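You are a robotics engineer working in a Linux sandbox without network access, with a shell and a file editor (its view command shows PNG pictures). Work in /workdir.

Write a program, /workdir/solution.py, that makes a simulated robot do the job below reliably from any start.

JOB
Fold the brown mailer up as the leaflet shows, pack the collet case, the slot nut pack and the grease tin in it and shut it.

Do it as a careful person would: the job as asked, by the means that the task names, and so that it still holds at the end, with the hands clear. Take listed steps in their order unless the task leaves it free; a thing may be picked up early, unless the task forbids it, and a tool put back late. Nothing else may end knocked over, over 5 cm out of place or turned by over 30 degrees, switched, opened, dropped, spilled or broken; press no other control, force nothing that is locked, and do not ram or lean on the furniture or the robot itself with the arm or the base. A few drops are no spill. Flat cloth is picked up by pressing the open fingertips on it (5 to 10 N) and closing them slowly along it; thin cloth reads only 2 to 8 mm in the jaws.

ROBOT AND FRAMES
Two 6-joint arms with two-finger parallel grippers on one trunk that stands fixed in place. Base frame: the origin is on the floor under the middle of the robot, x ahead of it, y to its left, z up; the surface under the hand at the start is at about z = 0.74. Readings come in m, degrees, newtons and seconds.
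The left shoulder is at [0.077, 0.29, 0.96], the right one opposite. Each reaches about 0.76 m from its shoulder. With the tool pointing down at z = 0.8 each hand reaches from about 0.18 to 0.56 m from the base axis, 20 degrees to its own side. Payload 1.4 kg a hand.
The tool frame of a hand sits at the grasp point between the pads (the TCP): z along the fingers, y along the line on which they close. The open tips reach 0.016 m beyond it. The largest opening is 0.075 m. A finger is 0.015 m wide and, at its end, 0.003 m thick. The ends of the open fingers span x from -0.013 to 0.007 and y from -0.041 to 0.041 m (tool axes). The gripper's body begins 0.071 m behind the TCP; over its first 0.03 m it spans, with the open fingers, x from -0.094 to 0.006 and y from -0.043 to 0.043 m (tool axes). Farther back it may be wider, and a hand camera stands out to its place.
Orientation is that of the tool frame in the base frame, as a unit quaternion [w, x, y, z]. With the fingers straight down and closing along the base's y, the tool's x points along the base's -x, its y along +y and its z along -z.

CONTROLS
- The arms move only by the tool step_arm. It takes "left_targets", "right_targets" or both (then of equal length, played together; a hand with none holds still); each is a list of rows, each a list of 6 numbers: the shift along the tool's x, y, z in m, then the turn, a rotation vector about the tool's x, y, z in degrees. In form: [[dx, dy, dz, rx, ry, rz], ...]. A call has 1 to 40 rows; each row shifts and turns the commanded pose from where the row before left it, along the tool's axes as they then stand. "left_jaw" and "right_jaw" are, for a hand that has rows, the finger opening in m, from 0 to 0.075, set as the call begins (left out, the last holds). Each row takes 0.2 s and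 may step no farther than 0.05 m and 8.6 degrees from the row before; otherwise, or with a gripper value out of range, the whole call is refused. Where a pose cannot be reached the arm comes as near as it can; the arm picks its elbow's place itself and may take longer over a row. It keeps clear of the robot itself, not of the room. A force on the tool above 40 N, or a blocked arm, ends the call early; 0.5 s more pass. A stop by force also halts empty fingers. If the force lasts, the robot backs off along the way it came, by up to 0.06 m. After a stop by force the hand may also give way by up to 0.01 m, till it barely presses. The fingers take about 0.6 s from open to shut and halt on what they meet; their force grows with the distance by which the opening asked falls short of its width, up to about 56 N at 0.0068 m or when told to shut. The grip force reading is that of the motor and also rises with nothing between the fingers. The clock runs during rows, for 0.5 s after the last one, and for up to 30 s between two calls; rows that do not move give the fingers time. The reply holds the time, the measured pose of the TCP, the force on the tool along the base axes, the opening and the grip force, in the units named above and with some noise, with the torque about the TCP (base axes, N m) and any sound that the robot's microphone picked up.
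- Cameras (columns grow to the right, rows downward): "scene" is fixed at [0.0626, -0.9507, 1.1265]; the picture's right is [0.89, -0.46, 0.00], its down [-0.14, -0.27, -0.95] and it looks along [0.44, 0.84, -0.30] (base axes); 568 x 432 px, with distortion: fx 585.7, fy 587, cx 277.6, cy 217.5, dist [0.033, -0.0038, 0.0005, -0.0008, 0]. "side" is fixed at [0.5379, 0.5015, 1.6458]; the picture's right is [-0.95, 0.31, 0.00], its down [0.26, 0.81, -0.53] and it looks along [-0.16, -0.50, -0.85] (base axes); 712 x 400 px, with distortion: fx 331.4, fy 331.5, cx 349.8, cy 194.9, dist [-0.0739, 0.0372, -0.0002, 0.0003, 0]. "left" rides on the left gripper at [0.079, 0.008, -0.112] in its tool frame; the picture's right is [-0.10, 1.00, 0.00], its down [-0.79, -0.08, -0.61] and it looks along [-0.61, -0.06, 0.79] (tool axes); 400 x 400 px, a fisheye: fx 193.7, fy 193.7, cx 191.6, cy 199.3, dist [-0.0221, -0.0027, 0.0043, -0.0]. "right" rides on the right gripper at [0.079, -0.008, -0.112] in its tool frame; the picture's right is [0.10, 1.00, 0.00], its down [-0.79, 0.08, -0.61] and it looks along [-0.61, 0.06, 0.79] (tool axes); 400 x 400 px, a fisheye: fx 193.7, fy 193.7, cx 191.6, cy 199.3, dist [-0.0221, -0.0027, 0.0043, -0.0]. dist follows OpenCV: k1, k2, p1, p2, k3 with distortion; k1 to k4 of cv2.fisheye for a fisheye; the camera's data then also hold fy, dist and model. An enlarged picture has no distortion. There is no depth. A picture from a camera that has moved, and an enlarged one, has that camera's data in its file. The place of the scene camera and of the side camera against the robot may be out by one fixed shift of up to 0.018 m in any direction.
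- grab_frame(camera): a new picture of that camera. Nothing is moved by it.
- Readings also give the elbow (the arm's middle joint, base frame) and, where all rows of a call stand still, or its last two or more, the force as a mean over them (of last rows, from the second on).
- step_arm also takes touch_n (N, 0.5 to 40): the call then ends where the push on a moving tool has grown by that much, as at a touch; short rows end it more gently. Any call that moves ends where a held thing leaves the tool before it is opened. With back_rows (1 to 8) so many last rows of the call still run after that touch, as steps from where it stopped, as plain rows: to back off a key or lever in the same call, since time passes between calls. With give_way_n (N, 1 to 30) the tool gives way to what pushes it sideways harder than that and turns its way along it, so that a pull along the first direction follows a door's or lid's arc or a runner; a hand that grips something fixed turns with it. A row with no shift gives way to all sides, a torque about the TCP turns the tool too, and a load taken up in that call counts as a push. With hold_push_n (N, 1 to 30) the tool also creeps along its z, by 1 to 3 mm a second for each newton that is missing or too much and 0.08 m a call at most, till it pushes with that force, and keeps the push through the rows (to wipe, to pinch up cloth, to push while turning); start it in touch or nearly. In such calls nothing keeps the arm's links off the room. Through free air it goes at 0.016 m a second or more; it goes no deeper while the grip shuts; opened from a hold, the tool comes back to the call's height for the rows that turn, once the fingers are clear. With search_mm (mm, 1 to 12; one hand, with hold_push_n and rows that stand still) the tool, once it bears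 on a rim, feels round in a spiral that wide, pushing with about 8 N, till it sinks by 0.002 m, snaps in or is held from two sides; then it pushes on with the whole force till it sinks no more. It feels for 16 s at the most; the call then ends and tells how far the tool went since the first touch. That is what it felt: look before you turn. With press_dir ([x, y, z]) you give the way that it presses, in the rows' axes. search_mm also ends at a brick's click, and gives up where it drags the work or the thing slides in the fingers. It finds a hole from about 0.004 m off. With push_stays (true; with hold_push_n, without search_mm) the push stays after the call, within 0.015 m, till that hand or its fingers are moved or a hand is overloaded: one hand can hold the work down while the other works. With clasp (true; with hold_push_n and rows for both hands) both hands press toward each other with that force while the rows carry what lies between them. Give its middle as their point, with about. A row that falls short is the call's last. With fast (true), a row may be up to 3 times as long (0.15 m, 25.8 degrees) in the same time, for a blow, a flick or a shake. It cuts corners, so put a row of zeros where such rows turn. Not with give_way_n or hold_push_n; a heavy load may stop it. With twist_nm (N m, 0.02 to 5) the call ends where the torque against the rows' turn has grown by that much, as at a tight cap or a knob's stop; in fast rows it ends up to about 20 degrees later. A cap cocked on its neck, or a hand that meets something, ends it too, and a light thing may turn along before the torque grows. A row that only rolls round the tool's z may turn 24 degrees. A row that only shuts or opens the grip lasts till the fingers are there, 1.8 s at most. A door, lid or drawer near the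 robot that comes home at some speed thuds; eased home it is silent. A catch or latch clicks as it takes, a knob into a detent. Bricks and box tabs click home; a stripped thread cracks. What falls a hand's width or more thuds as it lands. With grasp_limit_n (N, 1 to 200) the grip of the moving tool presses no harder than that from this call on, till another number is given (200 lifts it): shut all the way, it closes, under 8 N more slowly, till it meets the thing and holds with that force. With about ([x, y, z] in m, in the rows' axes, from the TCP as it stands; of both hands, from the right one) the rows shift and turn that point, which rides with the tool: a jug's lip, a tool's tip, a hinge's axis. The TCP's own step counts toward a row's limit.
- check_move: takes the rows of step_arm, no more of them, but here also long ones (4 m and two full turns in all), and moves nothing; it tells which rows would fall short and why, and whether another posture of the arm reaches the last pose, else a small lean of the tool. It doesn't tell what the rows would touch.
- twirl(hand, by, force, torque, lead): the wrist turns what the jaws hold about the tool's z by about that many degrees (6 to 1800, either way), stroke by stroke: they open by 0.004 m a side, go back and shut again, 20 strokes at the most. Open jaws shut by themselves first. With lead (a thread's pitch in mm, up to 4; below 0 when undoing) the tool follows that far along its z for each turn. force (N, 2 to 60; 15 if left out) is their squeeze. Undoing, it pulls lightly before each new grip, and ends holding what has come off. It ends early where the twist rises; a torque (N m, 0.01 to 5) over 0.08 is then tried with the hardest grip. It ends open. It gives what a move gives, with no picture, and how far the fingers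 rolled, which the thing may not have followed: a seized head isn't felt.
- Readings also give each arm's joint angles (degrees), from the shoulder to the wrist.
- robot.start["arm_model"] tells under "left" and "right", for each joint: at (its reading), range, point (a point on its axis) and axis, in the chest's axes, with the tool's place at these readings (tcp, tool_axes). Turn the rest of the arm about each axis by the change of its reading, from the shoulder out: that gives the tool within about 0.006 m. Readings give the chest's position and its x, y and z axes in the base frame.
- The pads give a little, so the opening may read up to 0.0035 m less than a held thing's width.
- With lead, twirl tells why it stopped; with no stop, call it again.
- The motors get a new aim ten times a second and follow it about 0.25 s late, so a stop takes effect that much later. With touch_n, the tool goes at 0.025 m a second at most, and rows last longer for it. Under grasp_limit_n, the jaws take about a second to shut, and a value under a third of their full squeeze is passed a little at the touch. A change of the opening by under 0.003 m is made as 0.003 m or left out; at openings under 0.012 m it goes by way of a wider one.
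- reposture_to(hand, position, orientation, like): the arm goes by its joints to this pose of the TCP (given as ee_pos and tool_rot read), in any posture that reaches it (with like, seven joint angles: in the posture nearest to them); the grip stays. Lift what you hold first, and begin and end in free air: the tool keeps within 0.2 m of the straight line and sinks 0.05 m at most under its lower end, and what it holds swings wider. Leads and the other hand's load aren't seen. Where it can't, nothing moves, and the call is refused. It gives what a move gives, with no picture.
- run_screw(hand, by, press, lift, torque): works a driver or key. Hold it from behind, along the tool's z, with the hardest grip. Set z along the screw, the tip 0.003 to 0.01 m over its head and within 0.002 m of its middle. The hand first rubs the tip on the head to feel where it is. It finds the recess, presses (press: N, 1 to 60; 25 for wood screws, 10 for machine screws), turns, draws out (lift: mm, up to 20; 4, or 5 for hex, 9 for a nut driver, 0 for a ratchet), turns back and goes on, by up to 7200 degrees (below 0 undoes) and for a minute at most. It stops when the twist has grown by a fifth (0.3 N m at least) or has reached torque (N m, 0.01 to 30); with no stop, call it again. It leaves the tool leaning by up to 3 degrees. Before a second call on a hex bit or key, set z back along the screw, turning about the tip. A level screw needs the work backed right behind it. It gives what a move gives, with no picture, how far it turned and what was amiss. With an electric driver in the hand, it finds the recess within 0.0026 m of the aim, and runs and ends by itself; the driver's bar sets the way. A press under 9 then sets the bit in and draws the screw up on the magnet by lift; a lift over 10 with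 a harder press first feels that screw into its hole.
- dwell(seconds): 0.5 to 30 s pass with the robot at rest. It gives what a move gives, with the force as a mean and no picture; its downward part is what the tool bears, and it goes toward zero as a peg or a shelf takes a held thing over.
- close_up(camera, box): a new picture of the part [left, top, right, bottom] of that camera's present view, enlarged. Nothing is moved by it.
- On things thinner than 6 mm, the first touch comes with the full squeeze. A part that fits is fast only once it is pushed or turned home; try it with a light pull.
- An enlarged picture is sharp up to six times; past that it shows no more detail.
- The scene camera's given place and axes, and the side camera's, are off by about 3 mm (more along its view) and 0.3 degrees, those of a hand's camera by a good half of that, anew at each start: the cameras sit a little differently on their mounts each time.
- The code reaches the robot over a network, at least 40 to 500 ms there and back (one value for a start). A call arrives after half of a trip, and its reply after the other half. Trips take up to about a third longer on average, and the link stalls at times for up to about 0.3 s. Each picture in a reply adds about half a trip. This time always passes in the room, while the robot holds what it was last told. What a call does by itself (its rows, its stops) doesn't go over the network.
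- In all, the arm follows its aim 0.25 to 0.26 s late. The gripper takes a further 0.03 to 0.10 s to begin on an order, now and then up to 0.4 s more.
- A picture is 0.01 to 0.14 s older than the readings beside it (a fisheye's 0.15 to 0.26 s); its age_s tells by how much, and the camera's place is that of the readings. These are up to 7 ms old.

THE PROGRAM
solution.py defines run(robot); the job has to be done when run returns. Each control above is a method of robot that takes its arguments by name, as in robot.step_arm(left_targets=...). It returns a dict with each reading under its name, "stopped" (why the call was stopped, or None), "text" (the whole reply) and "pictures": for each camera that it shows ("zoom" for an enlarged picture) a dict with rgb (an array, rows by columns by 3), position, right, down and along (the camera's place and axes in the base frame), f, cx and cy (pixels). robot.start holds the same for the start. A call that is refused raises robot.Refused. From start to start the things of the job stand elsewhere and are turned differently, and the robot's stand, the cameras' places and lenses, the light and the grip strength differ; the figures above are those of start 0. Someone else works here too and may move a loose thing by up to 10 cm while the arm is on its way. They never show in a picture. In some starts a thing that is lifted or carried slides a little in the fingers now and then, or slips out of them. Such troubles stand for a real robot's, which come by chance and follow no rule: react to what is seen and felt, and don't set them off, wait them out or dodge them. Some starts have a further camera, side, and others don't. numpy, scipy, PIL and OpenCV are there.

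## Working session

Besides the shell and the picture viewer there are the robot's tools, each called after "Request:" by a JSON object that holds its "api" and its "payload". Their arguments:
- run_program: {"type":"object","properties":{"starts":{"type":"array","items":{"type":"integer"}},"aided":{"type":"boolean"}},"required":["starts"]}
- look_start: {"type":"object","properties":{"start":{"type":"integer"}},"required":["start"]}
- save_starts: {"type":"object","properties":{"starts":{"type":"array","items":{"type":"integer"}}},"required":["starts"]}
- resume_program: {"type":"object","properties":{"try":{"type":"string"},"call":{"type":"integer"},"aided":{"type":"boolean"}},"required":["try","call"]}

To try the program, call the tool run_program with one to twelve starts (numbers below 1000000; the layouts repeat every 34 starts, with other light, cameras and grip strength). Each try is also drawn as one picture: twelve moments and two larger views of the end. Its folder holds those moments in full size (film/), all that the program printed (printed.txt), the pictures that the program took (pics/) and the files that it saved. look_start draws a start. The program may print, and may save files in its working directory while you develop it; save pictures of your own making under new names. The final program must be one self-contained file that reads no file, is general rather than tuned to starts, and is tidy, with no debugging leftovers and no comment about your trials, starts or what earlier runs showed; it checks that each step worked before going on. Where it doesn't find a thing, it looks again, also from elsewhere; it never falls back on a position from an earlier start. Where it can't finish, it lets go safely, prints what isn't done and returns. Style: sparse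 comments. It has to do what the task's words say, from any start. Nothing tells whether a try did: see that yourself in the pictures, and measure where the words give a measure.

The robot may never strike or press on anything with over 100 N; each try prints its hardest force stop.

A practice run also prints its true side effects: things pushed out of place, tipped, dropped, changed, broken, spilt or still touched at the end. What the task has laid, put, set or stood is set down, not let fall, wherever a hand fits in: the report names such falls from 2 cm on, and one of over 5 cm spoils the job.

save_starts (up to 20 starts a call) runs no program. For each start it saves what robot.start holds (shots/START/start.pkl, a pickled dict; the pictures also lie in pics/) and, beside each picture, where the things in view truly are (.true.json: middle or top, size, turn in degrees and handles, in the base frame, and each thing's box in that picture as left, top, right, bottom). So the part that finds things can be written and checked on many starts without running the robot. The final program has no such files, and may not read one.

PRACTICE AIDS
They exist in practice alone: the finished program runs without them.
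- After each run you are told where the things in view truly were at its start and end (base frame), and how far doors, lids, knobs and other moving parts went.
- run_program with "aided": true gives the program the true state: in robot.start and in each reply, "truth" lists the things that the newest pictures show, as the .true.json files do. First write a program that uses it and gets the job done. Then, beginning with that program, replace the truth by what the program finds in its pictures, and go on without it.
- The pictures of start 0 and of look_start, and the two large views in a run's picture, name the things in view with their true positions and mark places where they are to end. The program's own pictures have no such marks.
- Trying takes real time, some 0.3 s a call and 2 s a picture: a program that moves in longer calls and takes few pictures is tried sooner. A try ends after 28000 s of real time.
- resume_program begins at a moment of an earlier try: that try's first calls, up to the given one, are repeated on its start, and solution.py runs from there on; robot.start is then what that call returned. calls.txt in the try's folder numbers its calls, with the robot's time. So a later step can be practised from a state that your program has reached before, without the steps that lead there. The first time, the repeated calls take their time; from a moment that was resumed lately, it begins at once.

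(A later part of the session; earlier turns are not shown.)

Request:
{"api": "run_program", "payload": {"starts": [359,360,361,364,366,367,369,370,372,373,363,358], "aided": true}}

```text
start 359: the program ran to its end; ended at 871 s after 719 calls; force stops 0; side effects: none; picture: runs/158_start359/film.png
truly, at the start (base frame, m): brown mailer middle [0.385, -0.059, 0.741], turned -74.0 degrees; collet case middle [0.352, -0.327, 0.75], turned -138.0 degrees; brown mailer inside top [0.389, -0.058, 0.743], turned -74.0 degrees; slot nut pack middle [0.366, -0.431, 0.751], turned -112.0 degrees; grease tin middle [0.261, 0.166, 0.749], turned 12.0 degrees; brown mailer left front ear middle [0.278, 0.029, 0.741], turned to -0.0 degrees (shut 90.0, open 0.0); brown mailer front wall middle [0.308, -0.081, 0.741], turned to 0.0 degrees (shut 90.0, open 0.0); brown mailer left outer wall middle [0.353, 0.057, 0.741], turned to -0.0 degrees (shut 90.0, open 0.0); brown mailer right front ear middle [0.34, -0.189, 0.741], turned to -0.0 degrees (shut 90.0, open 0.0); brown mailer left wall top middle [0.345, 0.085, 0.741], turned to 0.0 degrees (shut 90.0, open 0.0); brown mailer left inner wall middle [0.337, 0.114, 0.741], turned to 0.0 degrees (shut 90.0, open 0.0); brown mailer right inner wall middle [0.434, -0.231, 0.741], turned to 0.0 degrees (shut 90.0, open 0.0); brown mailer right wall top middle [0.426, -0.203, 0.741], turned to 0.0 degrees (shut 90.0, open 0.0); brown mailer right outer wall middle [0.418, -0.174, 0.741], turned to -0.0 degrees (shut 90.0, open 0.0); brown mailer left back ear middle [0.431, 0.072, 0.741], turned to 0.0 degrees (shut 90.0, open 0.0); brown mailer back wall middle [0.463, -0.037, 0.741], turned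 to -0.0 degrees (shut 90.0, open 0.0)
truly, at the end (base frame, m): brown mailer middle [0.398, 0.03, 0.741], turned -88.0 degrees; collet case middle [0.395, -0.022, 0.753], turned -174.0 degrees; brown mailer inside top [0.402, 0.03, 0.743], turned -88.0 degrees; slot nut pack middle [0.391, 0.083, 0.754], turned -1.0 degrees; grease tin middle [0.388, 0.031, 0.752], turned 95.0 degrees; brown mailer left wall top middle [0.394, 0.12, 0.795], turned to 81.7 degrees (shut 90.0, open 0.0); brown mailer left front ear middle [0.364, 0.118, 0.767], turned to 89.5 degrees (shut 90.0, open 0.0); brown mailer left outer wall middle [0.394, 0.123, 0.768], turned to 89.5 degrees (shut 90.0, open 0.0); brown mailer left inner wall middle [0.395, 0.116, 0.769], turned to 97.5 degrees (shut 90.0, open 0.0); brown mailer left lid wing middle [0.395, 0.112, 0.773], turned to 88.8 degrees (shut 90.0, open 0.0); brown mailer left back ear middle [0.424, 0.121, 0.766], turned to 89.5 degrees (shut 90.0, open 0.0); brown mailer right wall top middle [0.401, -0.061, 0.795], turned to 90.0 degrees (shut 90.0, open 0.0); brown mailer right front ear middle [0.371, -0.062, 0.767], turned to 89.5 degrees (shut 90.0, open 0.0); brown mailer right outer wall middle [0.401, -0.064, 0.768], turned to 89.5 degrees (shut 90.0, open 0.0); brown mailer right inner wall middle [0.401, -0.057, 0.769], turned to 89.2 degrees (shut 90.0, open 0.0); brown mailer right lid wing middle [0.401, -0.053, 0.773], turned to 88.8 degrees (shut 90.0, open 0.0)
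truly, parts that move: brown mailer left front ear turns from 90 (shut) to 0 (open) degrees: -0 at the start, -5.5 to 142.6 on the way, 89.5 at the end; brown mailer front wall turns from 90 (shut) to 0 (open) degrees: 0 at the start, 0 to 139.5 on the way, 89.1 at the end; brown mailer left outer wall turns from 90 (shut) to 0 (open) degrees: -0 at the start, -5.3 to 90.7 on the way, 89.5 at the end; brown mailer right front ear turns from 90 (shut) to 0 (open) degrees: -0 at the start, -10.1 to 142.5 on the way, 89.5 at the end; brown mailer left wall top turns from 90 (shut) to 0 (open) degrees: 0 at the start, -0.3 to 98.6 on the way, 81.7 at the end; brown mailer left inner wall turns from 90 (shut) to 0 (open) degrees: 0 at the start, -0.2 to 110.9 on the way, 97.5 at the end; brown mailer right inner wall turns from 90 (shut) to 0 (open) degrees: 0 at the start, -0.3 to 109.5 on the way, 89.2 at the end; brown mailer right wall top turns from 90 (shut) to 0 (open) degrees: 0 at the start, -0.3 to 91.4 on the way, 90 at the end
[707] off | 398,30 y-87.5 t0 
[711] seen [394.2  30.1 -87.6] err [-3.8  0.1  0.2] lid=91/82 topR=90/80 innerR=89/99
== saved z at call 711 t=864

start 360: the program ran to its end; ended at 994 s after 839 calls; force stops 0; side effects: none; picture: runs/158_start360/film.png
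truly, at the start (base frame, m): brown mailer middle [0.394, -0.172, 0.741], turned -45.0 degrees; collet case middle [0.29, -0.43, 0.75], turned 151.0 degrees; brown mailer inside top [0.397, -0.169, 0.743], turned -45.0 degrees; slot nut pack middle [0.32, -0.34, 0.751], turned 151.0 degrees; grease tin middle [0.322, 0.186, 0.749], turned 108.0 degrees; brown mailer left inner wall middle [0.268, -0.045, 0.741], turned to 0.0 degrees (shut 90.0, open 0.0); brown mailer left wall top middle [0.288, -0.066, 0.741], turned to 0.0 degrees (shut 90.0, open 0.0); brown mailer left outer wall middle [0.309, -0.087, 0.741], turned to -0.0 degrees (shut 90.0, open 0.0); brown mailer left back ear middle [0.37, -0.036, 0.741], turned to 0.0 degrees (shut 90.0, open 0.0); brown mailer left front ear middle [0.258, -0.147, 0.741], turned to -0.0 degrees (shut 90.0, open 0.0); brown mailer right front ear middle [0.418, -0.308, 0.741], turned to -0.0 degrees (shut 90.0, open 0.0); brown mailer left lid wing middle [0.436, 0.013, 0.741], turned to 0.0 degrees (shut 90.0, open 0.0); brown mailer front wall middle [0.337, -0.229, 0.741], turned to 0.0 degrees (shut 90.0, open 0.0); brown mailer back wall middle [0.451, -0.115, 0.741], turned to -0.0 degrees (shut 90.0, open 0.0); brown mailer right outer wall middle [0.478, -0.257, 0.741], turned to -0.0 degrees (shut 90.0, open 0.0); brown mailer right wall top middle [0.499, -0.278, 0.741], turned to 0.0 degrees (shut 90.0, open 0.0)
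truly, at the end (base frame, m): brown mailer middle [0.401, 0.037, 0.741], turned -88.0 degrees; collet case middle [0.399, -0.013, 0.753], turned -178.0 degrees; brown mailer inside top [0.405, 0.037, 0.743], turned -88.0 degrees; slot nut pack middle [0.393, 0.081, 0.754], turned -177.0 degrees; grease tin middle [0.392, 0.036, 0.752], turned 159.0 degrees; brown mailer left wall top middle [0.398, 0.127, 0.795], turned to 81.7 degrees (shut 90.0, open 0.0); brown mailer left front ear middle [0.367, 0.126, 0.767], turned to 89.5 degrees (shut 90.0, open 0.0); brown mailer left outer wall middle [0.398, 0.131, 0.768], turned to 89.5 degrees (shut 90.0, open 0.0); brown mailer left inner wall middle [0.398, 0.124, 0.769], turned to 97.5 degrees (shut 90.0, open 0.0); brown mailer left lid wing middle [0.398, 0.12, 0.773], turned to 88.8 degrees (shut 90.0, open 0.0); brown mailer left back ear middle [0.428, 0.128, 0.766], turned to 89.5 degrees (shut 90.0, open 0.0); brown mailer right wall top middle [0.404, -0.053, 0.795], turned to 86.1 degrees (shut 90.0, open 0.0); brown mailer right front ear middle [0.373, -0.054, 0.767], turned to 89.5 degrees (shut 90.0, open 0.0); brown mailer right outer wall middle [0.404, -0.056, 0.768], turned to 89.5 degrees (shut 90.0, open 0.0); brown mailer lid middle [0.401, 0.037, 0.792], turned to 91.1 degrees (shut 90.0, open 0.0); brown mailer right inner wall middle [0.404, -0.049, 0.769], turned to 93.1 degrees (shut 90.0, open 0.0)
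truly, parts that move: brown mailer left inner wall turns from 90 (shut) to 0 (open) degrees: 0 at the start, -0.2 to 110.3 on the way, 97.5 at the end; brown mailer left wall top turns from 90 (shut) to 0 (open) degrees: 0 at the start, -0.3 to 92.7 on the way, 81.7 at the end; brown mailer left outer wall turns from 90 (shut) to 0 (open) degrees: -0 at the start, -4.1 to 90.7 on the way, 89.5 at the end; brown mailer left back ear turns from 90 (shut) to 0 (open) degrees: 0 at the start, -3.4 to 129.7 on the way, 89.5 at the end; brown mailer left front ear turns from 90 (shut) to 0 (open) degrees: -0 at the start, -5.9 to 140.5 on the way, 89.5 at the end; brown mailer right front ear turns from 90 (shut) to 0 (open) degrees: -0 at the start, -11 to 145.5 on the way, 89.5 at the end; brown mailer left lid wing turns from 90 (shut) to 0 (open) degrees: 0 at the start, -7.8 to 92 on the way, 88.8 at the end; brown mailer front wall turns from 90 (shut) to 0 (open) degrees: 0 at the start, 0 to 140 on the way, 89 at the end
[827] off | 401,37 y-88.2 t0 
[831] seen [393.9  35.9 -88.4] err [-7.1 -1.1 -0.2] lid=91/83 topR=86/79 innerR=93/100
== saved z at call 831 t=987

start 361: the program ran to its end; ended at 1100 s after 782 calls; force stops 0; side effects: none; picture: runs/158_start361/film.png
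truly, at the start (base frame, m): brown mailer middle [0.497, 0.041, 0.741], turned -106.0 degrees; collet case middle [0.365, -0.292, 0.75], turned -133.0 degrees; brown mailer inside top [0.501, 0.04, 0.743], turned -106.0 degrees; slot nut pack middle [0.443, -0.323, 0.751], turned 101.0 degrees; grease tin middle [0.566, 0.313, 0.749], turned -154.0 degrees; brown mailer front wall middle [0.42, 0.064, 0.741], turned to 0.0 degrees (shut 90.0, open 0.0); brown mailer left front ear middle [0.452, 0.172, 0.741], turned to -0.0 degrees (shut 90.0, open 0.0); brown mailer right front ear middle [0.389, -0.046, 0.741], turned to -0.0 degrees (shut 90.0, open 0.0); brown mailer right inner wall middle [0.447, -0.131, 0.741], turned to 0.0 degrees (shut 90.0, open 0.0); brown mailer right wall top middle [0.455, -0.103, 0.741], turned to 0.0 degrees (shut 90.0, open 0.0); brown mailer left outer wall middle [0.53, 0.157, 0.741], turned to -0.0 degrees (shut 90.0, open 0.0); brown mailer right outer wall middle [0.464, -0.074, 0.741], turned to -0.0 degrees (shut 90.0, open 0.0); brown mailer left wall top middle [0.538, 0.185, 0.741], turned to 0.0 degrees (shut 90.0, open 0.0); brown mailer left inner wall middle [0.546, 0.214, 0.741], turned to 0.0 degrees (shut 90.0, open 0.0); brown mailer right back ear middle [0.542, -0.09, 0.741], turned to 0.0 degrees (shut 90.0, open 0.0); brown mailer back wall middle [0.574, 0.019, 0.741], turned to -0.0 degrees (shut 90.0, open 0.0)
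truly, at the end (base frame, m): brown mailer middle [0.399, 0.026, 0.741], turned -93.0 degrees; collet case middle [0.397, -0.027, 0.753], turned 179.0 degrees; brown mailer inside top [0.403, 0.026, 0.743], turned -93.0 degrees; slot nut pack middle [0.401, 0.078, 0.754], turned 172.0 degrees; grease tin middle [0.389, 0.028, 0.752], turned -155.0 degrees; brown mailer left wall top middle [0.403, 0.116, 0.795], turned to 82.4 degrees (shut 90.0, open 0.0); brown mailer left front ear middle [0.372, 0.118, 0.767], turned to 89.5 degrees (shut 90.0, open 0.0); brown mailer left outer wall middle [0.403, 0.12, 0.768], turned to 89.5 degrees (shut 90.0, open 0.0); brown mailer left inner wall middle [0.402, 0.113, 0.769], turned to 96.7 degrees (shut 90.0, open 0.0); brown mailer left lid wing middle [0.402, 0.108, 0.773], turned to 88.8 degrees (shut 90.0, open 0.0); brown mailer left back ear middle [0.432, 0.115, 0.766], turned to 89.5 degrees (shut 90.0, open 0.0); brown mailer right wall top middle [0.395, -0.064, 0.794], turned to 92.7 degrees (shut 90.0, open 0.0); brown mailer right front ear middle [0.364, -0.063, 0.767], turned to 89.5 degrees (shut 90.0, open 0.0); brown mailer right outer wall middle [0.394, -0.067, 0.768], turned to 89.5 degrees (shut 90.0, open 0.0); brown mailer right inner wall middle [0.395, -0.06, 0.768], turned to 86.6 degrees (shut 90.0, open 0.0); brown mailer right lid wing middle [0.395, -0.056, 0.773], turned to 88.7 degrees (shut 90.0, open 0.0)
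truly, parts that move: brown mailer front wall turns from 90 (shut) to 0 (open) degrees: 0 at the start, 0 to 139.3 on the way, 89.1 at the end; brown mailer left front ear turns from 90 (shut) to 0 (open) degrees: -0 at the start, -5.5 to 143.8 on the way, 89.5 at the end; brown mailer right front ear turns from 90 (shut) to 0 (open) degrees: -0 at the start, -9.5 to 141.4 on the way, 89.5 at the end; brown mailer right inner wall turns from 90 (shut) to 0 (open) degrees: 0 at the start, -0.3 to 109.7 on the way, 86.6 at the end; brown mailer right wall top turns from 90 (shut) to 0 (open) degrees: 0 at the start, -0.4 to 94.2 on the way, 92.7 at the end; brown mailer left outer wall turns from 90 (shut) to 0 (open) degrees: -0 at the start, -4.9 to 90.5 on the way, 89.5 at the end; brown mailer right outer wall turns from 90 (shut) to 0 (open) degrees: -0 at the start, -0.2 to 90.5 on the way, 89.5 at the end; brown mailer left wall top turns from 90 (shut) to 0 (open) degrees: 0 at the start, -0.5 to 98.5 on the way, 82.4 at the end
[770] off | 399,26 y-92.5 t0 
[774] seen [393.1  33.  -91.1] err [-5.9  7.   1.7] lid=91/83 topR=93/81 innerR=87/99
== saved z at call 774 t=1090

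start 364: the program ran to its end; ended at 1053 s after 871 calls; force stops 0; side effects: none; picture: runs/158_start364/film.png
truly, at the start (base frame, m): brown mailer middle [0.498, 0.036, 0.741], turned -31.0 degrees; collet case middle [0.424, -0.156, 0.75], turned 157.0 degrees; brown mailer inside top [0.5, 0.04, 0.743], turned -31.0 degrees; slot nut pack middle [0.52, -0.168, 0.751], turned -5.0 degrees; grease tin middle [0.371, 0.281, 0.749], turned 132.0 degrees; brown mailer left inner wall middle [0.344, 0.129, 0.741], turned to 0.0 degrees (shut 90.0, open 0.0); brown mailer left wall top middle [0.369, 0.114, 0.741], turned to 0.0 degrees (shut 90.0, open 0.0); brown mailer left outer wall middle [0.395, 0.098, 0.741], turned to -0.0 degrees (shut 90.0, open 0.0); brown mailer left front ear middle [0.36, 0.027, 0.741], turned to -0.0 degrees (shut 90.0, open 0.0); brown mailer left back ear middle [0.441, 0.162, 0.741], turned to 0.0 degrees (shut 90.0, open 0.0); brown mailer left lid wing middle [0.494, 0.226, 0.741], turned to 0.0 degrees (shut 90.0, open 0.0); brown mailer front wall middle [0.456, -0.033, 0.741], turned to 0.0 degrees (shut 90.0, open 0.0); brown mailer back wall middle [0.539, 0.105, 0.741], turned to -0.0 degrees (shut 90.0, open 0.0); brown mailer lid middle [0.58, 0.173, 0.741], turned to -0.0 degrees (shut 90.0, open 0.0); brown mailer tuck flap middle [0.619, 0.237, 0.741], turned to -0.0 degrees (shut 90.0, open 0.0); brown mailer right outer wall middle [0.6, -0.026, 0.741], turned to -0.0 degrees (shut 90.0, open 0.0)
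truly, at the end (base frame, m): brown mailer middle [0.395, 0.025, 0.741], turned -89.0 degrees; brown mailer inside top [0.399, 0.025, 0.743], turned -89.0 degrees; slot nut pack middle [0.388, 0.082, 0.754], turned -3.0 degrees; grease tin middle [0.39, 0.028, 0.752], turned 134.0 degrees; brown mailer left wall top middle [0.393, 0.115, 0.795], turned to 82.9 degrees (shut 90.0, open 0.0); brown mailer left front ear middle [0.363, 0.114, 0.767], turned to 89.5 degrees (shut 90.0, open 0.0); brown mailer left outer wall middle [0.393, 0.118, 0.768], turned to 89.5 degrees (shut 90.0, open 0.0); brown mailer left inner wall middle [0.393, 0.111, 0.769], turned to 96.3 degrees (shut 90.0, open 0.0); brown mailer left lid wing middle [0.394, 0.107, 0.773], turned to 88.8 degrees (shut 90.0, open 0.0); brown mailer left back ear middle [0.423, 0.115, 0.766], turned to 89.5 degrees (shut 90.0, open 0.0); brown mailer right wall top middle [0.396, -0.066, 0.794], turned to 92.5 degrees (shut 90.0, open 0.0); brown mailer right front ear middle [0.365, -0.066, 0.767], turned to 89.5 degrees (shut 90.0, open 0.0); brown mailer right outer wall middle [0.396, -0.069, 0.768], turned to 89.5 degrees (shut 90.0, open 0.0); brown mailer right inner wall middle [0.396, -0.062, 0.768], turned to 86.8 degrees (shut 90.0, open 0.0); brown mailer right lid wing middle [0.396, -0.058, 0.773], turned to 88.7 degrees (shut 90.0, open 0.0); brown mailer right back ear middle [0.426, -0.065, 0.766], turned to 89.5 degrees (shut 90.0, open 0.0)
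truly, parts that move: brown mailer left inner wall turns from 90 (shut) to 0 (open) degrees: 0 at the start, 0 to 106.6 on the way, 96.3 at the end; brown mailer left wall top turns from 90 (shut) to 0 (open) degrees: 0 at the start, 0 to 98.5 on the way, 82.9 at the end; brown mailer left outer wall turns from 90 (shut) to 0 (open) degrees: -0 at the start, -5.1 to 90.5 on the way, 89.5 at the end; brown mailer left front ear turns from 90 (shut) to 0 (open) degrees: -0 at the start, -5.2 to 143.8 on the way, 89.5 at the end; brown mailer left back ear turns from 90 (shut) to 0 (open) degrees: 0 at the start, -4.3 to 133.2 on the way, 89.5 at the end; brown mailer left lid wing turns from 90 (shut) to 0 (open) degrees: 0 at the start, -6.6 to 91.5 on the way, 88.8 at the end; brown mailer front wall turns from 90 (shut) to 0 (open) degrees: 0 at the start, -0.1 to 139.6 on the way, 89.1 at the end; brown mailer back wall turns from 90 (shut) to 0 (open) degrees: -0 at the start, -0 to 91.5 on the way, 91.4 at the end
[859] off | 395,25 y-88.8 t0 
[863] seen [390.8  28.6 -88.6] err [-4.2  3.6  0.5] lid=91/83 topL=83/79 innerL=96/100 topR=92/80 innerR=87/99
== saved z at call 863 t=1045

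start 366: the program ran to its end; ended at 1066 s after 838 calls; force stops 0; side effects: none; picture: runs/158_start366/film.png
truly, at the start (base frame, m): brown mailer middle [0.385, 0.099, 0.741], turned -134.0 degrees; collet case middle [0.434, -0.309, 0.75], turned 35.0 degrees; brown mailer inside top [0.388, 0.096, 0.743], turned -134.0 degrees; slot nut pack middle [0.397, -0.187, 0.751], turned 177.0 degrees; grease tin middle [0.376, 0.295, 0.749], turned 112.0 degrees; brown mailer front wall middle [0.327, 0.154, 0.741], turned to 0.0 degrees (shut 90.0, open 0.0); brown mailer left front ear middle [0.406, 0.235, 0.741], turned to -0.0 degrees (shut 90.0, open 0.0); brown mailer left outer wall middle [0.468, 0.185, 0.741], turned to -0.0 degrees (shut 90.0, open 0.0); brown mailer left wall top middle [0.489, 0.207, 0.741], turned to 0.0 degrees (shut 90.0, open 0.0); brown mailer right front ear middle [0.25, 0.071, 0.741], turned to -0.0 degrees (shut 90.0, open 0.0); brown mailer left inner wall middle [0.509, 0.228, 0.741], turned to 0.0 degrees (shut 90.0, open 0.0); brown mailer back wall middle [0.444, 0.043, 0.741], turned to -0.0 degrees (shut 90.0, open 0.0); brown mailer left back ear middle [0.521, 0.126, 0.741], turned to 0.0 degrees (shut 90.0, open 0.0); brown mailer right outer wall middle [0.302, 0.012, 0.741], turned to -0.0 degrees (shut 90.0, open 0.0); brown mailer right inner wall middle [0.262, -0.031, 0.741], turned to 0.0 degrees (shut 90.0, open 0.0); brown mailer right wall top middle [0.282, -0.01, 0.741], turned to 0.0 degrees (shut 90.0, open 0.0)
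truly, at the end (base frame, m): brown mailer middle [0.401, 0.029, 0.741], turned -90.0 degrees; collet case middle [0.399, -0.022, 0.753], turned -2.0 degrees; brown mailer inside top [0.405, 0.029, 0.743], turned -90.0 degrees; slot nut pack middle [0.396, 0.091, 0.754], turned -179.0 degrees; grease tin middle [0.393, 0.034, 0.752], turned 120.0 degrees; brown mailer left wall top middle [0.4, 0.12, 0.795], turned to 81.8 degrees (shut 90.0, open 0.0); brown mailer left front ear middle [0.369, 0.119, 0.767], turned to 89.5 degrees (shut 90.0, open 0.0); brown mailer left outer wall middle [0.4, 0.123, 0.768], turned to 89.5 degrees (shut 90.0, open 0.0); brown mailer left inner wall middle [0.4, 0.116, 0.769], turned to 97.4 degrees (shut 90.0, open 0.0); brown mailer left lid wing middle [0.4, 0.112, 0.773], turned to 88.8 degrees (shut 90.0, open 0.0); brown mailer left back ear middle [0.43, 0.12, 0.766], turned to 89.5 degrees (shut 90.0, open 0.0); brown mailer right wall top middle [0.402, -0.061, 0.795], turned to 89.3 degrees (shut 90.0, open 0.0); brown mailer right front ear middle [0.371, -0.061, 0.767], turned to 89.5 degrees (shut 90.0, open 0.0); brown mailer right outer wall middle [0.402, -0.064, 0.768], turned to 89.5 degrees (shut 90.0, open 0.0); leaflet middle [0.621, -0.426, 0.873], turned -93.0 degrees; brown mailer right inner wall middle [0.401, -0.057, 0.769], turned to 90.0 degrees (shut 90.0, open 0.0)
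truly, parts that move: brown mailer front wall turns from 90 (shut) to 0 (open) degrees: 0 at the start, 0 to 139.3 on the way, 89 at the end; brown mailer left front ear turns from 90 (shut) to 0 (open) degrees: -0 at the start, -4.6 to 144.1 on the way, 89.5 at the end; brown mailer left outer wall turns from 90 (shut) to 0 (open) degrees: -0 at the start, -2.5 to 90.5 on the way, 89.5 at the end; brown mailer left wall top turns from 90 (shut) to 0 (open) degrees: 0 at the start, 0 to 98.8 on the way, 81.8 at the end; brown mailer right front ear turns from 90 (shut) to 0 (open) degrees: -0 at the start, -9.7 to 142.2 on the way, 89.5 at the end; brown mailer left inner wall turns from 90 (shut) to 0 (open) degrees: 0 at the start, 0 to 110 on the way, 97.4 at the end; brown mailer back wall turns from 90 (shut) to 0 (open) degrees: -0 at the start, -0 to 91.5 on the way, 91.4 at the end; brown mailer left back ear turns from 90 (shut) to 0 (open) degrees: 0 at the start, -4.2 to 132.2 on the way, 89.5 at the end
[826] off | 401,29 y-89.5 t0 
[830] seen [394.9  34.9 -88.9] err [-6.1  5.9  0.6] lid=91/83 topR=89/80 innerR=90/100
== saved z at call 830 t=1058

start 367: the program ran to its end; ended at 914 s after 826 calls; force stops 0; side effects: none; picture: runs/158_start367/film.png
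truly, at the start (base frame, m): brown mailer middle [0.358, 0.118, 0.741], turned -72.0 degrees; collet case middle [0.443, -0.135, 0.75], turned -24.0 degrees; brown mailer inside top [0.362, 0.119, 0.743], turned -72.0 degrees; slot nut pack middle [0.323, -0.162, 0.751], turned 126.0 degrees; grease tin middle [0.3, 0.427, 0.749], turned -115.0 degrees; brown mailer right front ear middle [0.317, -0.014, 0.741], turned to -0.0 degrees (shut 90.0, open 0.0); brown mailer right wall top middle [0.404, -0.025, 0.741], turned to 0.0 degrees (shut 90.0, open 0.0); brown mailer right outer wall middle [0.395, 0.004, 0.741], turned to -0.0 degrees (shut 90.0, open 0.0); brown mailer right inner wall middle [0.413, -0.053, 0.741], turned to 0.0 degrees (shut 90.0, open 0.0); brown mailer front wall middle [0.282, 0.094, 0.741], turned to 0.0 degrees (shut 90.0, open 0.0); brown mailer left outer wall middle [0.322, 0.232, 0.741], turned to -0.0 degrees (shut 90.0, open 0.0); brown mailer left wall top middle [0.313, 0.261, 0.741], turned to 0.0 degrees (shut 90.0, open 0.0); brown mailer left inner wall middle [0.304, 0.289, 0.741], turned to 0.0 degrees (shut 90.0, open 0.0); brown mailer left front ear middle [0.248, 0.202, 0.741], turned to -0.0 degrees (shut 90.0, open 0.0); brown mailer left back ear middle [0.399, 0.25, 0.741], turned to 0.0 degrees (shut 90.0, open 0.0); brown mailer back wall middle [0.435, 0.143, 0.741], turned to -0.0 degrees (shut 90.0, open 0.0)
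truly, at the end (base frame, m): brown mailer middle [0.397, 0.024, 0.741], turned -88.0 degrees; collet case middle [0.397, -0.025, 0.753], turned 2.0 degrees; brown mailer inside top [0.401, 0.024, 0.743], turned -88.0 degrees; slot nut pack middle [0.389, 0.069, 0.754], turned -176.0 degrees; grease tin middle [0.382, 0.023, 0.752], turned -76.0 degrees; brown mailer left wall top middle [0.394, 0.114, 0.795], turned to 80.1 degrees (shut 90.0, open 0.0); brown mailer left front ear middle [0.363, 0.113, 0.767], turned to 89.5 degrees (shut 90.0, open 0.0); brown mailer left outer wall middle [0.394, 0.117, 0.768], turned to 89.6 degrees (shut 90.0, open 0.0); brown mailer left inner wall middle [0.394, 0.11, 0.77], turned to 99.1 degrees (shut 90.0, open 0.0); brown mailer left lid wing middle [0.395, 0.106, 0.773], turned to 88.8 degrees (shut 90.0, open 0.0); brown mailer left back ear middle [0.424, 0.115, 0.766], turned to 89.5 degrees (shut 90.0, open 0.0); leaflet middle [0.593, -0.397, 0.873], turned -90.0 degrees; brown mailer right wall top middle [0.399, -0.066, 0.795], turned to 80.5 degrees (shut 90.0, open 0.0); brown mailer right front ear middle [0.368, -0.067, 0.767], turned to 89.5 degrees (shut 90.0, open 0.0); brown mailer right outer wall middle [0.399, -0.07, 0.768], turned to 89.5 degrees (shut 90.0, open 0.0); brown mailer right inner wall middle [0.399, -0.062, 0.77], turned to 98.6 degrees (shut 90.0, open 0.0)
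truly, parts that move: brown mailer right front ear turns from 90 (shut) to 0 (open) degrees: -0 at the start, -10 to 144.4 on the way, 89.5 at the end; brown mailer right wall top turns from 90 (shut) to 0 (open) degrees: 0 at the start, -0.5 to 81.5 on the way, 80.5 at the end; brown mailer right outer wall turns from 90 (shut) to 0 (open) degrees: -0 at the start, -0.1 to 92 on the way, 89.5 at the end; brown mailer right inner wall turns from 90 (shut) to 0 (open) degrees: 0 at the start, -0.4 to 116.4 on the way, 98.6 at the end; brown mailer front wall turns from 90 (shut) to 0 (open) degrees: 0 at the start, 0 to 139.5 on the way, 89.1 at the end; brown mailer left outer wall turns from 90 (shut) to 0 (open) degrees: -0 at the start, -1 to 90.5 on the way, 89.6 at the end; brown mailer left wall top turns from 90 (shut) to 0 (open) degrees: 0 at the start, -0.3 to 98.6 on the way, 80.1 at the end; brown mailer left inner wall turns from 90 (shut) to 0 (open) degrees: 0 at the start, -0.3 to 110.5 on the way, 99.1 at the end
[814] off | 397,24 y-88.2 t0 
[818] seen [392.1  25.6 -88.3] err [-4.9  1.6  0.1] lid=91/83
== saved z at call 818 t=907

start 369: the program ran to its end; ended at 937 s after 801 calls; force stops 1, the hardest at 40 N; side effects: none; picture: runs/158_start369/film.png
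truly, at the start (base frame, m): brown mailer middle [0.377, 0.004, 0.741], turned -114.0 degrees; collet case middle [0.439, -0.248, 0.75], turned -118.0 degrees; brown mailer inside top [0.381, 0.002, 0.743], turned -114.0 degrees; slot nut pack middle [0.344, -0.27, 0.751], turned -30.0 degrees; grease tin middle [0.379, 0.264, 0.749], turned -1.0 degrees; brown mailer right inner wall middle [0.305, -0.16, 0.741], turned to 0.0 degrees (shut 90.0, open 0.0); brown mailer left front ear middle [0.351, 0.139, 0.741], turned to -0.0 degrees (shut 90.0, open 0.0); brown mailer front wall middle [0.304, 0.036, 0.741], turned to 0.0 degrees (shut 90.0, open 0.0); brown mailer right wall top middle [0.317, -0.133, 0.741], turned to 0.0 degrees (shut 90.0, open 0.0); brown mailer right outer wall middle [0.329, -0.106, 0.741], turned to -0.0 degrees (shut 90.0, open 0.0); brown mailer right back ear middle [0.404, -0.132, 0.741], turned to 0.0 degrees (shut 90.0, open 0.0); brown mailer left outer wall middle [0.426, 0.114, 0.741], turned to -0.0 degrees (shut 90.0, open 0.0); brown mailer left wall top middle [0.438, 0.141, 0.741], turned to 0.0 degrees (shut 90.0, open 0.0); brown mailer left inner wall middle [0.45, 0.168, 0.741], turned to 0.0 degrees (shut 90.0, open 0.0); brown mailer right front ear middle [0.259, -0.068, 0.741], turned to -0.0 degrees (shut 90.0, open 0.0); brown mailer right lid wing middle [0.484, -0.154, 0.741], turned to 0.0 degrees (shut 90.0, open 0.0)
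truly, at the end (base frame, m): brown mailer middle [0.395, 0.021, 0.741], turned -90.0 degrees; collet case middle [0.396, -0.035, 0.753], turned -174.0 degrees; brown mailer inside top [0.399, 0.021, 0.743], turned -90.0 degrees; slot nut pack middle [0.394, 0.075, 0.754], turned -9.0 degrees; grease tin middle [0.385, 0.023, 0.752], turned 5.0 degrees; brown mailer left wall top middle [0.395, 0.111, 0.795], turned to 83.8 degrees (shut 90.0, open 0.0); brown mailer left outer wall middle [0.395, 0.114, 0.768], turned to 89.5 degrees (shut 90.0, open 0.0); brown mailer left inner wall middle [0.395, 0.107, 0.769], turned to 95.4 degrees (shut 90.0, open 0.0); brown mailer left lid wing middle [0.395, 0.103, 0.773], turned to 88.8 degrees (shut 90.0, open 0.0); brown mailer left back ear middle [0.425, 0.111, 0.766], turned to 89.5 degrees (shut 90.0, open 0.0); brown mailer right wall top middle [0.395, -0.069, 0.794], turned to 92.8 degrees (shut 90.0, open 0.0); brown mailer right outer wall middle [0.395, -0.073, 0.768], turned to 89.5 degrees (shut 90.0, open 0.0); brown mailer right inner wall middle [0.395, -0.066, 0.768], turned to 86.4 degrees (shut 90.0, open 0.0); brown mailer right lid wing middle [0.395, -0.062, 0.773], turned to 88.7 degrees (shut 90.0, open 0.0); brown mailer lid middle [0.395, 0.021, 0.792], turned to 91.2 degrees (shut 90.0, open 0.0); brown mailer right back ear middle [0.425, -0.069, 0.766], turned to 89.5 degrees (shut 90.0, open 0.0)
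truly, parts that move: brown mailer right inner wall turns from 90 (shut) to 0 (open) degrees: 0 at the start, -0.2 to 109.3 on the way, 86.4 at the end; brown mailer left front ear turns from 90 (shut) to 0 (open) degrees: -0 at the start, -5.4 to 142.9 on the way, 89.5 at the end; brown mailer front wall turns from 90 (shut) to 0 (open) degrees: 0 at the start, 0 to 139.2 on the way, 89.1 at the end; brown mailer right wall top turns from 90 (shut) to 0 (open) degrees: 0 at the start, -0.3 to 94.3 on the way, 92.8 at the end; brown mailer right outer wall turns from 90 (shut) to 0 (open) degrees: -0 at the start, -0.1 to 90.5 on the way, 89.5 at the end; brown mailer right back ear turns from 90 (shut) to 0 (open) degrees: 0 at the start, -0.8 to 135 on the way, 89.5 at the end; brown mailer left outer wall turns from 90 (shut) to 0 (open) degrees: -0 at the start, -1.1 to 90.5 on the way, 89.5 at the end; brown mailer left wall top turns from 90 (shut) to 0 (open) degrees: 0 at the start, -0.2 to 92 on the way, 83.8 at the end
[789] off | 395,21 y-90.0 t0 
[793] seen [392.9  32.3 -88.4] err [-2.1 11.3  1.6] lid=91/83 topL=84/80 innerL=95/99 topR=93/80 innerR=86/99
== saved z at call 793 t=930

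start 370: the program ran to its end; ended at 1231 s after 800 calls; force stops 0; side effects: none; picture: runs/158_start370/film.png
truly, at the start (base frame, m): brown mailer middle [0.414, -0.024, 0.741], turned -75.0 degrees; collet case middle [0.446, -0.271, 0.75], turned -7.0 degrees; brown mailer inside top [0.417, -0.023, 0.743], turned -75.0 degrees; slot nut pack middle [0.618, -0.183, 0.751], turned 167.0 degrees; grease tin middle [0.639, 0.202, 0.749], turned -146.0 degrees; brown mailer right front ear middle [0.367, -0.154, 0.741], turned to -0.0 degrees (shut 90.0, open 0.0); brown mailer right wall top middle [0.453, -0.169, 0.741], turned to 0.0 degrees (shut 90.0, open 0.0); brown mailer right outer wall middle [0.445, -0.14, 0.741], turned to -0.0 degrees (shut 90.0, open 0.0); brown mailer right inner wall middle [0.46, -0.197, 0.741], turned to 0.0 degrees (shut 90.0, open 0.0); brown mailer front wall middle [0.336, -0.045, 0.741], turned to 0.0 degrees (shut 90.0, open 0.0); brown mailer right back ear middle [0.52, -0.113, 0.741], turned to 0.0 degrees (shut 90.0, open 0.0); brown mailer left front ear middle [0.307, 0.065, 0.741], turned to -0.0 degrees (shut 90.0, open 0.0); brown mailer left wall top middle [0.374, 0.121, 0.741], turned to 0.0 degrees (shut 90.0, open 0.0); brown mailer left inner wall middle [0.367, 0.149, 0.741], turned to 0.0 degrees (shut 90.0, open 0.0); brown mailer left outer wall middle [0.382, 0.092, 0.741], turned to -0.0 degrees (shut 90.0, open 0.0); brown mailer back wall middle [0.491, -0.003, 0.741], turned to -0.0 degrees (shut 90.0, open 0.0)
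truly, at the end (base frame, m): brown mailer middle [0.403, 0.029, 0.741], turned -90.0 degrees; collet case middle [0.4, -0.02, 0.753], turned 0.0 degrees; brown mailer inside top [0.407, 0.029, 0.743], turned -90.0 degrees; slot nut pack middle [0.398, 0.085, 0.754], turned 174.0 degrees; grease tin middle [0.392, 0.035, 0.752], turned -146.0 degrees; brown mailer left wall top middle [0.402, 0.119, 0.795], turned to 83.0 degrees (shut 90.0, open 0.0); brown mailer left front ear middle [0.371, 0.119, 0.767], turned to 89.5 degrees (shut 90.0, open 0.0); brown mailer left outer wall middle [0.402, 0.122, 0.768], turned to 89.5 degrees (shut 90.0, open 0.0); brown mailer left inner wall middle [0.402, 0.115, 0.769], turned to 96.1 degrees (shut 90.0, open 0.0); brown mailer left lid wing middle [0.402, 0.111, 0.773], turned to 88.8 degrees (shut 90.0, open 0.0); brown mailer left back ear middle [0.432, 0.119, 0.766], turned to 89.5 degrees (shut 90.0, open 0.0); brown mailer right wall top middle [0.403, -0.061, 0.794], turned to 93.0 degrees (shut 90.0, open 0.0); brown mailer right front ear middle [0.372, -0.061, 0.767], turned to 89.5 degrees (shut 90.0, open 0.0); brown mailer right outer wall middle [0.403, -0.065, 0.768], turned to 89.5 degrees (shut 90.0, open 0.0); brown mailer right inner wall middle [0.403, -0.057, 0.768], turned to 86.2 degrees (shut 90.0, open 0.0); brown mailer right lid wing middle [0.403, -0.053, 0.773], turned to 88.7 degrees (shut 90.0, open 0.0)
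truly, parts that move: brown mailer right front ear turns from 90 (shut) to 0 (open) degrees: -0 at the start, -9.5 to 145.4 on the way, 89.5 at the end; brown mailer right wall top turns from 90 (shut) to 0 (open) degrees: 0 at the start, -0.3 to 94.2 on the way, 93 at the end; brown mailer right outer wall turns from 90 (shut) to 0 (open) degrees: -0 at the start, -0.1 to 90.7 on the way, 89.5 at the end; brown mailer right inner wall turns from 90 (shut) to 0 (open) degrees: 0 at the start, -0.2 to 109.7 on the way, 86.2 at the end; brown mailer front wall turns from 90 (shut) to 0 (open) degrees: 0 at the start, 0 to 139.2 on the way, 89.1 at the end; brown mailer right back ear turns from 90 (shut) to 0 (open) degrees: 0 at the start, -1.2 to 137.1 on the way, 89.5 at the end; brown mailer left front ear turns from 90 (shut) to 0 (open) degrees: -0 at the start, -6.1 to 140.8 on the way, 89.5 at the end; brown mailer left wall top turns from 90 (shut) to 0 (open) degrees: 0 at the start, -0.2 to 98.7 on the way, 83 at the end
[788] off | 403,29 y-89.5 t0 
[792] seen [401.3  28.4 -89.7] err [-1.7 -0.6  0. ] lid=91/84 topL=83/80 innerL=96/99 topR=93/80 innerR=86/99
== saved z at call 792 t=1220

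start 372: the program ran to its end; ended at 944 s after 737 calls; force stops 0; side effects: none; picture: runs/158_start372/film.png
truly, at the start (base frame, m): brown mailer middle [0.42, 0.022, 0.741], turned -68.0 degrees; collet case middle [0.411, -0.319, 0.75], turned 84.0 degrees; brown mailer inside top [0.424, 0.023, 0.743], turned -68.0 degrees; slot nut pack middle [0.32, -0.344, 0.751], turned 93.0 degrees; grease tin middle [0.485, 0.312, 0.749], turned 114.0 degrees; brown mailer left front ear middle [0.304, 0.097, 0.741], turned to -0.0 degrees (shut 90.0, open 0.0); brown mailer left outer wall middle [0.375, 0.133, 0.741], turned to -0.0 degrees (shut 90.0, open 0.0); brown mailer left wall top middle [0.363, 0.16, 0.741], turned to 0.0 degrees (shut 90.0, open 0.0); brown mailer left inner wall middle [0.352, 0.187, 0.741], turned to 0.0 degrees (shut 90.0, open 0.0); brown mailer front wall middle [0.346, -0.009, 0.741], turned to 0.0 degrees (shut 90.0, open 0.0); brown mailer left back ear middle [0.45, 0.157, 0.741], turned to 0.0 degrees (shut 90.0, open 0.0); brown mailer right front ear middle [0.39, -0.113, 0.741], turned to -0.0 degrees (shut 90.0, open 0.0); brown mailer back wall middle [0.495, 0.053, 0.741], turned to -0.0 degrees (shut 90.0, open 0.0); brown mailer right inner wall middle [0.489, -0.144, 0.741], turned to 0.0 degrees (shut 90.0, open 0.0); brown mailer right wall top middle [0.478, -0.117, 0.741], turned to 0.0 degrees (shut 90.0, open 0.0); brown mailer right outer wall middle [0.466, -0.089, 0.741], turned to -0.0 degrees (shut 90.0, open 0.0)
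truly, at the end (base frame, m): brown mailer middle [0.391, 0.043, 0.741], turned -87.0 degrees; collet case middle [0.393, -0.008, 0.753], turned 6.0 degrees; brown mailer inside top [0.395, 0.043, 0.743], turned -87.0 degrees; slot nut pack middle [0.381, 0.097, 0.754], turned 178.0 degrees; grease tin middle [0.38, 0.044, 0.752], turned 116.0 degrees; brown mailer left wall top middle [0.386, 0.133, 0.795], turned to 81.5 degrees (shut 90.0, open 0.0); brown mailer left front ear middle [0.355, 0.131, 0.767], turned to 89.5 degrees (shut 90.0, open 0.0); brown mailer left outer wall middle [0.386, 0.136, 0.768], turned to 89.5 degrees (shut 90.0, open 0.0); brown mailer left inner wall middle [0.386, 0.129, 0.769], turned to 97.6 degrees (shut 90.0, open 0.0); brown mailer left lid wing middle [0.387, 0.125, 0.773], turned to 88.8 degrees (shut 90.0, open 0.0); brown mailer left back ear middle [0.416, 0.135, 0.766], turned to 89.5 degrees (shut 90.0, open 0.0); leaflet middle [0.566, -0.476, 0.873], turned -88.0 degrees; brown mailer right wall top middle [0.396, -0.047, 0.794], turned to 91.3 degrees (shut 90.0, open 0.0); brown mailer right front ear middle [0.365, -0.049, 0.767], turned to 89.5 degrees (shut 90.0, open 0.0); brown mailer right outer wall middle [0.396, -0.05, 0.768], turned to 89.5 degrees (shut 90.0, open 0.0); brown mailer lid middle [0.391, 0.043, 0.792], turned to 91.1 degrees (shut 90.0, open 0.0)
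truly, parts that move: brown mailer left front ear turns from 90 (shut) to 0 (open) degrees: -0 at the start, -5.9 to 141.3 on the way, 89.5 at the end; brown mailer left outer wall turns from 90 (shut) to 0 (open) degrees: -0 at the start, -4 to 90.5 on the way, 89.5 at the end; brown mailer left wall top turns from 90 (shut) to 0 (open) degrees: 0 at the start, -0.2 to 98.5 on the way, 81.5 at the end; brown mailer left inner wall turns from 90 (shut) to 0 (open) degrees: 0 at the start, -0.1 to 104.3 on the way, 97.6 at the end; brown mailer front wall turns from 90 (shut) to 0 (open) degrees: 0 at the start, 0 to 139.7 on the way, 89.1 at the end; brown mailer left back ear turns from 90 (shut) to 0 (open) degrees: 0 at the start, -4.8 to 130.5 on the way, 89.5 at the end; brown mailer right front ear turns from 90 (shut) to 0 (open) degrees: -0 at the start, -10.5 to 144.3 on the way, 89.5 at the end; brown mailer back wall turns from 90 (shut) to 0 (open) degrees: -0 at the start, -0 to 91.5 on the way, 91.4 at the end
[725] off | 391,43 y-86.9 t0 
[729] seen [389.9  37.9 -87.6] err [-1.1 -5.1 -0.7] lid=91/82 topR=91/78 innerR=88/100
== saved z at call 729 t=936

start 373: the program ran to its end; ended at 1037 s after 887 calls; force stops 0; side effects: none; picture: runs/158_start373/film.png
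truly, at the start (base frame, m): brown mailer middle [0.423, 0.1, 0.741], turned -17.0 degrees; collet case middle [0.279, -0.213, 0.75], turned -39.0 degrees; brown mailer inside top [0.424, 0.103, 0.743], turned -17.0 degrees; slot nut pack middle [0.311, -0.092, 0.751], turned -16.0 degrees; grease tin middle [0.442, 0.42, 0.749], turned -53.0 degrees; brown mailer left back ear middle [0.338, 0.209, 0.741], turned to 0.0 degrees (shut 90.0, open 0.0); brown mailer left front ear middle [0.291, 0.058, 0.741], turned to -0.0 degrees (shut 90.0, open 0.0); brown mailer left lid wing middle [0.374, 0.283, 0.741], turned to 0.0 degrees (shut 90.0, open 0.0); brown mailer left wall top middle [0.28, 0.144, 0.741], turned to 0.0 degrees (shut 90.0, open 0.0); brown mailer left outer wall middle [0.308, 0.135, 0.741], turned to -0.0 degrees (shut 90.0, open 0.0); brown mailer left inner wall middle [0.252, 0.153, 0.741], turned to 0.0 degrees (shut 90.0, open 0.0); brown mailer front wall middle [0.399, 0.023, 0.741], turned to 0.0 degrees (shut 90.0, open 0.0); brown mailer back wall middle [0.447, 0.177, 0.741], turned to -0.0 degrees (shut 90.0, open 0.0); brown mailer lid middle [0.47, 0.252, 0.741], turned to -0.0 degrees (shut 90.0, open 0.0); brown mailer tuck flap middle [0.492, 0.324, 0.741], turned to -0.0 degrees (shut 90.0, open 0.0); brown mailer right front ear middle [0.508, -0.01, 0.741], turned to -0.0 degrees (shut 90.0, open 0.0)
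truly, at the end (base frame, m): brown mailer middle [0.389, 0.016, 0.741], turned -89.0 degrees; collet case middle [0.38, -0.029, 0.753], turned 2.0 degrees; brown mailer inside top [0.393, 0.016, 0.743], turned -89.0 degrees; slot nut pack middle [0.376, 0.074, 0.754], turned -4.0 degrees; grease tin middle [0.38, 0.014, 0.752], turned -52.0 degrees; brown mailer left wall top middle [0.387, 0.107, 0.795], turned to 84.3 degrees (shut 90.0, open 0.0); brown mailer left front ear middle [0.356, 0.106, 0.767], turned to 89.5 degrees (shut 90.0, open 0.0); brown mailer left outer wall middle [0.387, 0.11, 0.768], turned to 89.5 degrees (shut 90.0, open 0.0); brown mailer left inner wall middle [0.387, 0.103, 0.769], turned to 94.9 degrees (shut 90.0, open 0.0); brown mailer left lid wing middle [0.387, 0.099, 0.773], turned to 88.8 degrees (shut 90.0, open 0.0); brown mailer left back ear middle [0.417, 0.107, 0.766], turned to 89.5 degrees (shut 90.0, open 0.0); brown mailer right wall top middle [0.391, -0.074, 0.794], turned to 92.7 degrees (shut 90.0, open 0.0); brown mailer right front ear middle [0.36, -0.074, 0.767], turned to 89.5 degrees (shut 90.0, open 0.0); leaflet middle [0.591, -0.44, 0.873], turned -91.0 degrees; brown mailer right outer wall middle [0.391, -0.077, 0.768], turned to 89.5 degrees (shut 90.0, open 0.0); brown mailer right inner wall middle [0.39, -0.07, 0.768], turned to 86.6 degrees (shut 90.0, open 0.0)
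truly, parts that move: brown mailer left back ear turns from 90 (shut) to 0 (open) degrees: 0 at the start, -5.1 to 134.6 on the way, 89.5 at the end; brown mailer left front ear turns from 90 (shut) to 0 (open) degrees: -0 at the start, -6.2 to 144 on the way, 89.5 at the end; brown mailer left lid wing turns from 90 (shut) to 0 (open) degrees: 0 at the start, -6.1 to 89.2 on the way, 88.8 at the end; brown mailer left wall top turns from 90 (shut) to 0 (open) degrees: 0 at the start, 0 to 91.5 on the way, 84.3 at the end; brown mailer left outer wall turns from 90 (shut) to 0 (open) degrees: -0 at the start, -1.4 to 90.6 on the way, 89.5 at the end; brown mailer left inner wall turns from 90 (shut) to 0 (open) degrees: 0 at the start, -0.1 to 101.7 on the way, 94.9 at the end; brown mailer front wall turns from 90 (shut) to 0 (open) degrees: 0 at the start, -0.1 to 139.6 on the way, 89.1 at the end; brown mailer back wall turns from 90 (shut) to 0 (open) degrees: -0 at the start, -0 to 91.5 on the way, 91.4 at the end
[875] off | 389,16 y-88.8 t0 
[879] seen [392.3  26.  -87.7] err [ 3.3 10.   1.1] lid=91/82 topL=84/78 innerL=95/100 topR=93/80 innerR=87/99
== saved z at call 879 t=1030

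start 363: the program ran to its end; ended at 1121 s after 935 calls; force stops 0; side effects: none; picture: runs/158_start363/film.png
truly, at the start (base frame, m): brown mailer middle [0.562, 0.044, 0.741], turned 112.0 degrees; collet case middle [0.43, -0.187, 0.75], turned 170.0 degrees; brown mailer inside top [0.558, 0.043, 0.743], turned 112.0 degrees; slot nut pack middle [0.442, -0.283, 0.751], turned 119.0 degrees; grease tin middle [0.354, 0.423, 0.749], turned 92.0 degrees; brown mailer tuck flap middle [0.344, -0.044, 0.741], turned to -0.0 degrees (shut 90.0, open 0.0); brown mailer lid middle [0.414, -0.015, 0.741], turned to -0.0 degrees (shut 90.0, open 0.0); brown mailer left lid wing middle [0.451, -0.11, 0.741], turned to 0.0 degrees (shut 90.0, open 0.0); brown mailer right lid wing middle [0.375, 0.078, 0.741], turned to 0.0 degrees (shut 90.0, open 0.0); brown mailer right back ear middle [0.446, 0.12, 0.741], turned to 0.0 degrees (shut 90.0, open 0.0); brown mailer back wall middle [0.487, 0.014, 0.741], turned to -0.0 degrees (shut 90.0, open 0.0); brown mailer left back ear middle [0.531, -0.09, 0.741], turned to 0.0 degrees (shut 90.0, open 0.0); brown mailer right inner wall middle [0.495, 0.21, 0.741], turned to 0.0 degrees (shut 90.0, open 0.0); brown mailer right wall top middle [0.506, 0.183, 0.741], turned to 0.0 degrees (shut 90.0, open 0.0); brown mailer right outer wall middle [0.517, 0.156, 0.741], turned to -0.0 degrees (shut 90.0, open 0.0); brown mailer left outer wall middle [0.607, -0.067, 0.741], turned to -0.0 degrees (shut 90.0, open 0.0)
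truly, at the end (base frame, m): brown mailer middle [0.402, 0.028, 0.741], turned -90.0 degrees; collet case middle [0.399, -0.024, 0.753], turned 180.0 degrees; brown mailer inside top [0.406, 0.028, 0.743], turned -90.0 degrees; slot nut pack middle [0.395, 0.084, 0.754], turned 177.0 degrees; grease tin middle [0.391, 0.033, 0.752], turned 93.0 degrees; brown mailer left wall top middle [0.402, 0.118, 0.795], turned to 81.6 degrees (shut 90.0, open 0.0); brown mailer left front ear middle [0.371, 0.118, 0.767], turned to 89.5 degrees (shut 90.0, open 0.0); brown mailer left outer wall middle [0.402, 0.121, 0.768], turned to 89.5 degrees (shut 90.0, open 0.0); brown mailer left inner wall middle [0.402, 0.114, 0.769], turned to 97.6 degrees (shut 90.0, open 0.0); brown mailer left lid wing middle [0.402, 0.11, 0.773], turned to 88.8 degrees (shut 90.0, open 0.0); brown mailer left back ear middle [0.432, 0.117, 0.766], turned to 89.5 degrees (shut 90.0, open 0.0); brown mailer right wall top middle [0.401, -0.063, 0.795], turned to 85.5 degrees (shut 90.0, open 0.0); brown mailer right outer wall middle [0.401, -0.066, 0.768], turned to 89.5 degrees (shut 90.0, open 0.0); brown mailer right inner wall middle [0.401, -0.059, 0.769], turned to 93.7 degrees (shut 90.0, open 0.0); leaflet middle [0.63, -0.397, 0.873], turned -94.0 degrees; brown mailer lid middle [0.402, 0.028, 0.792], turned to 91.1 degrees (shut 90.0, open 0.0)
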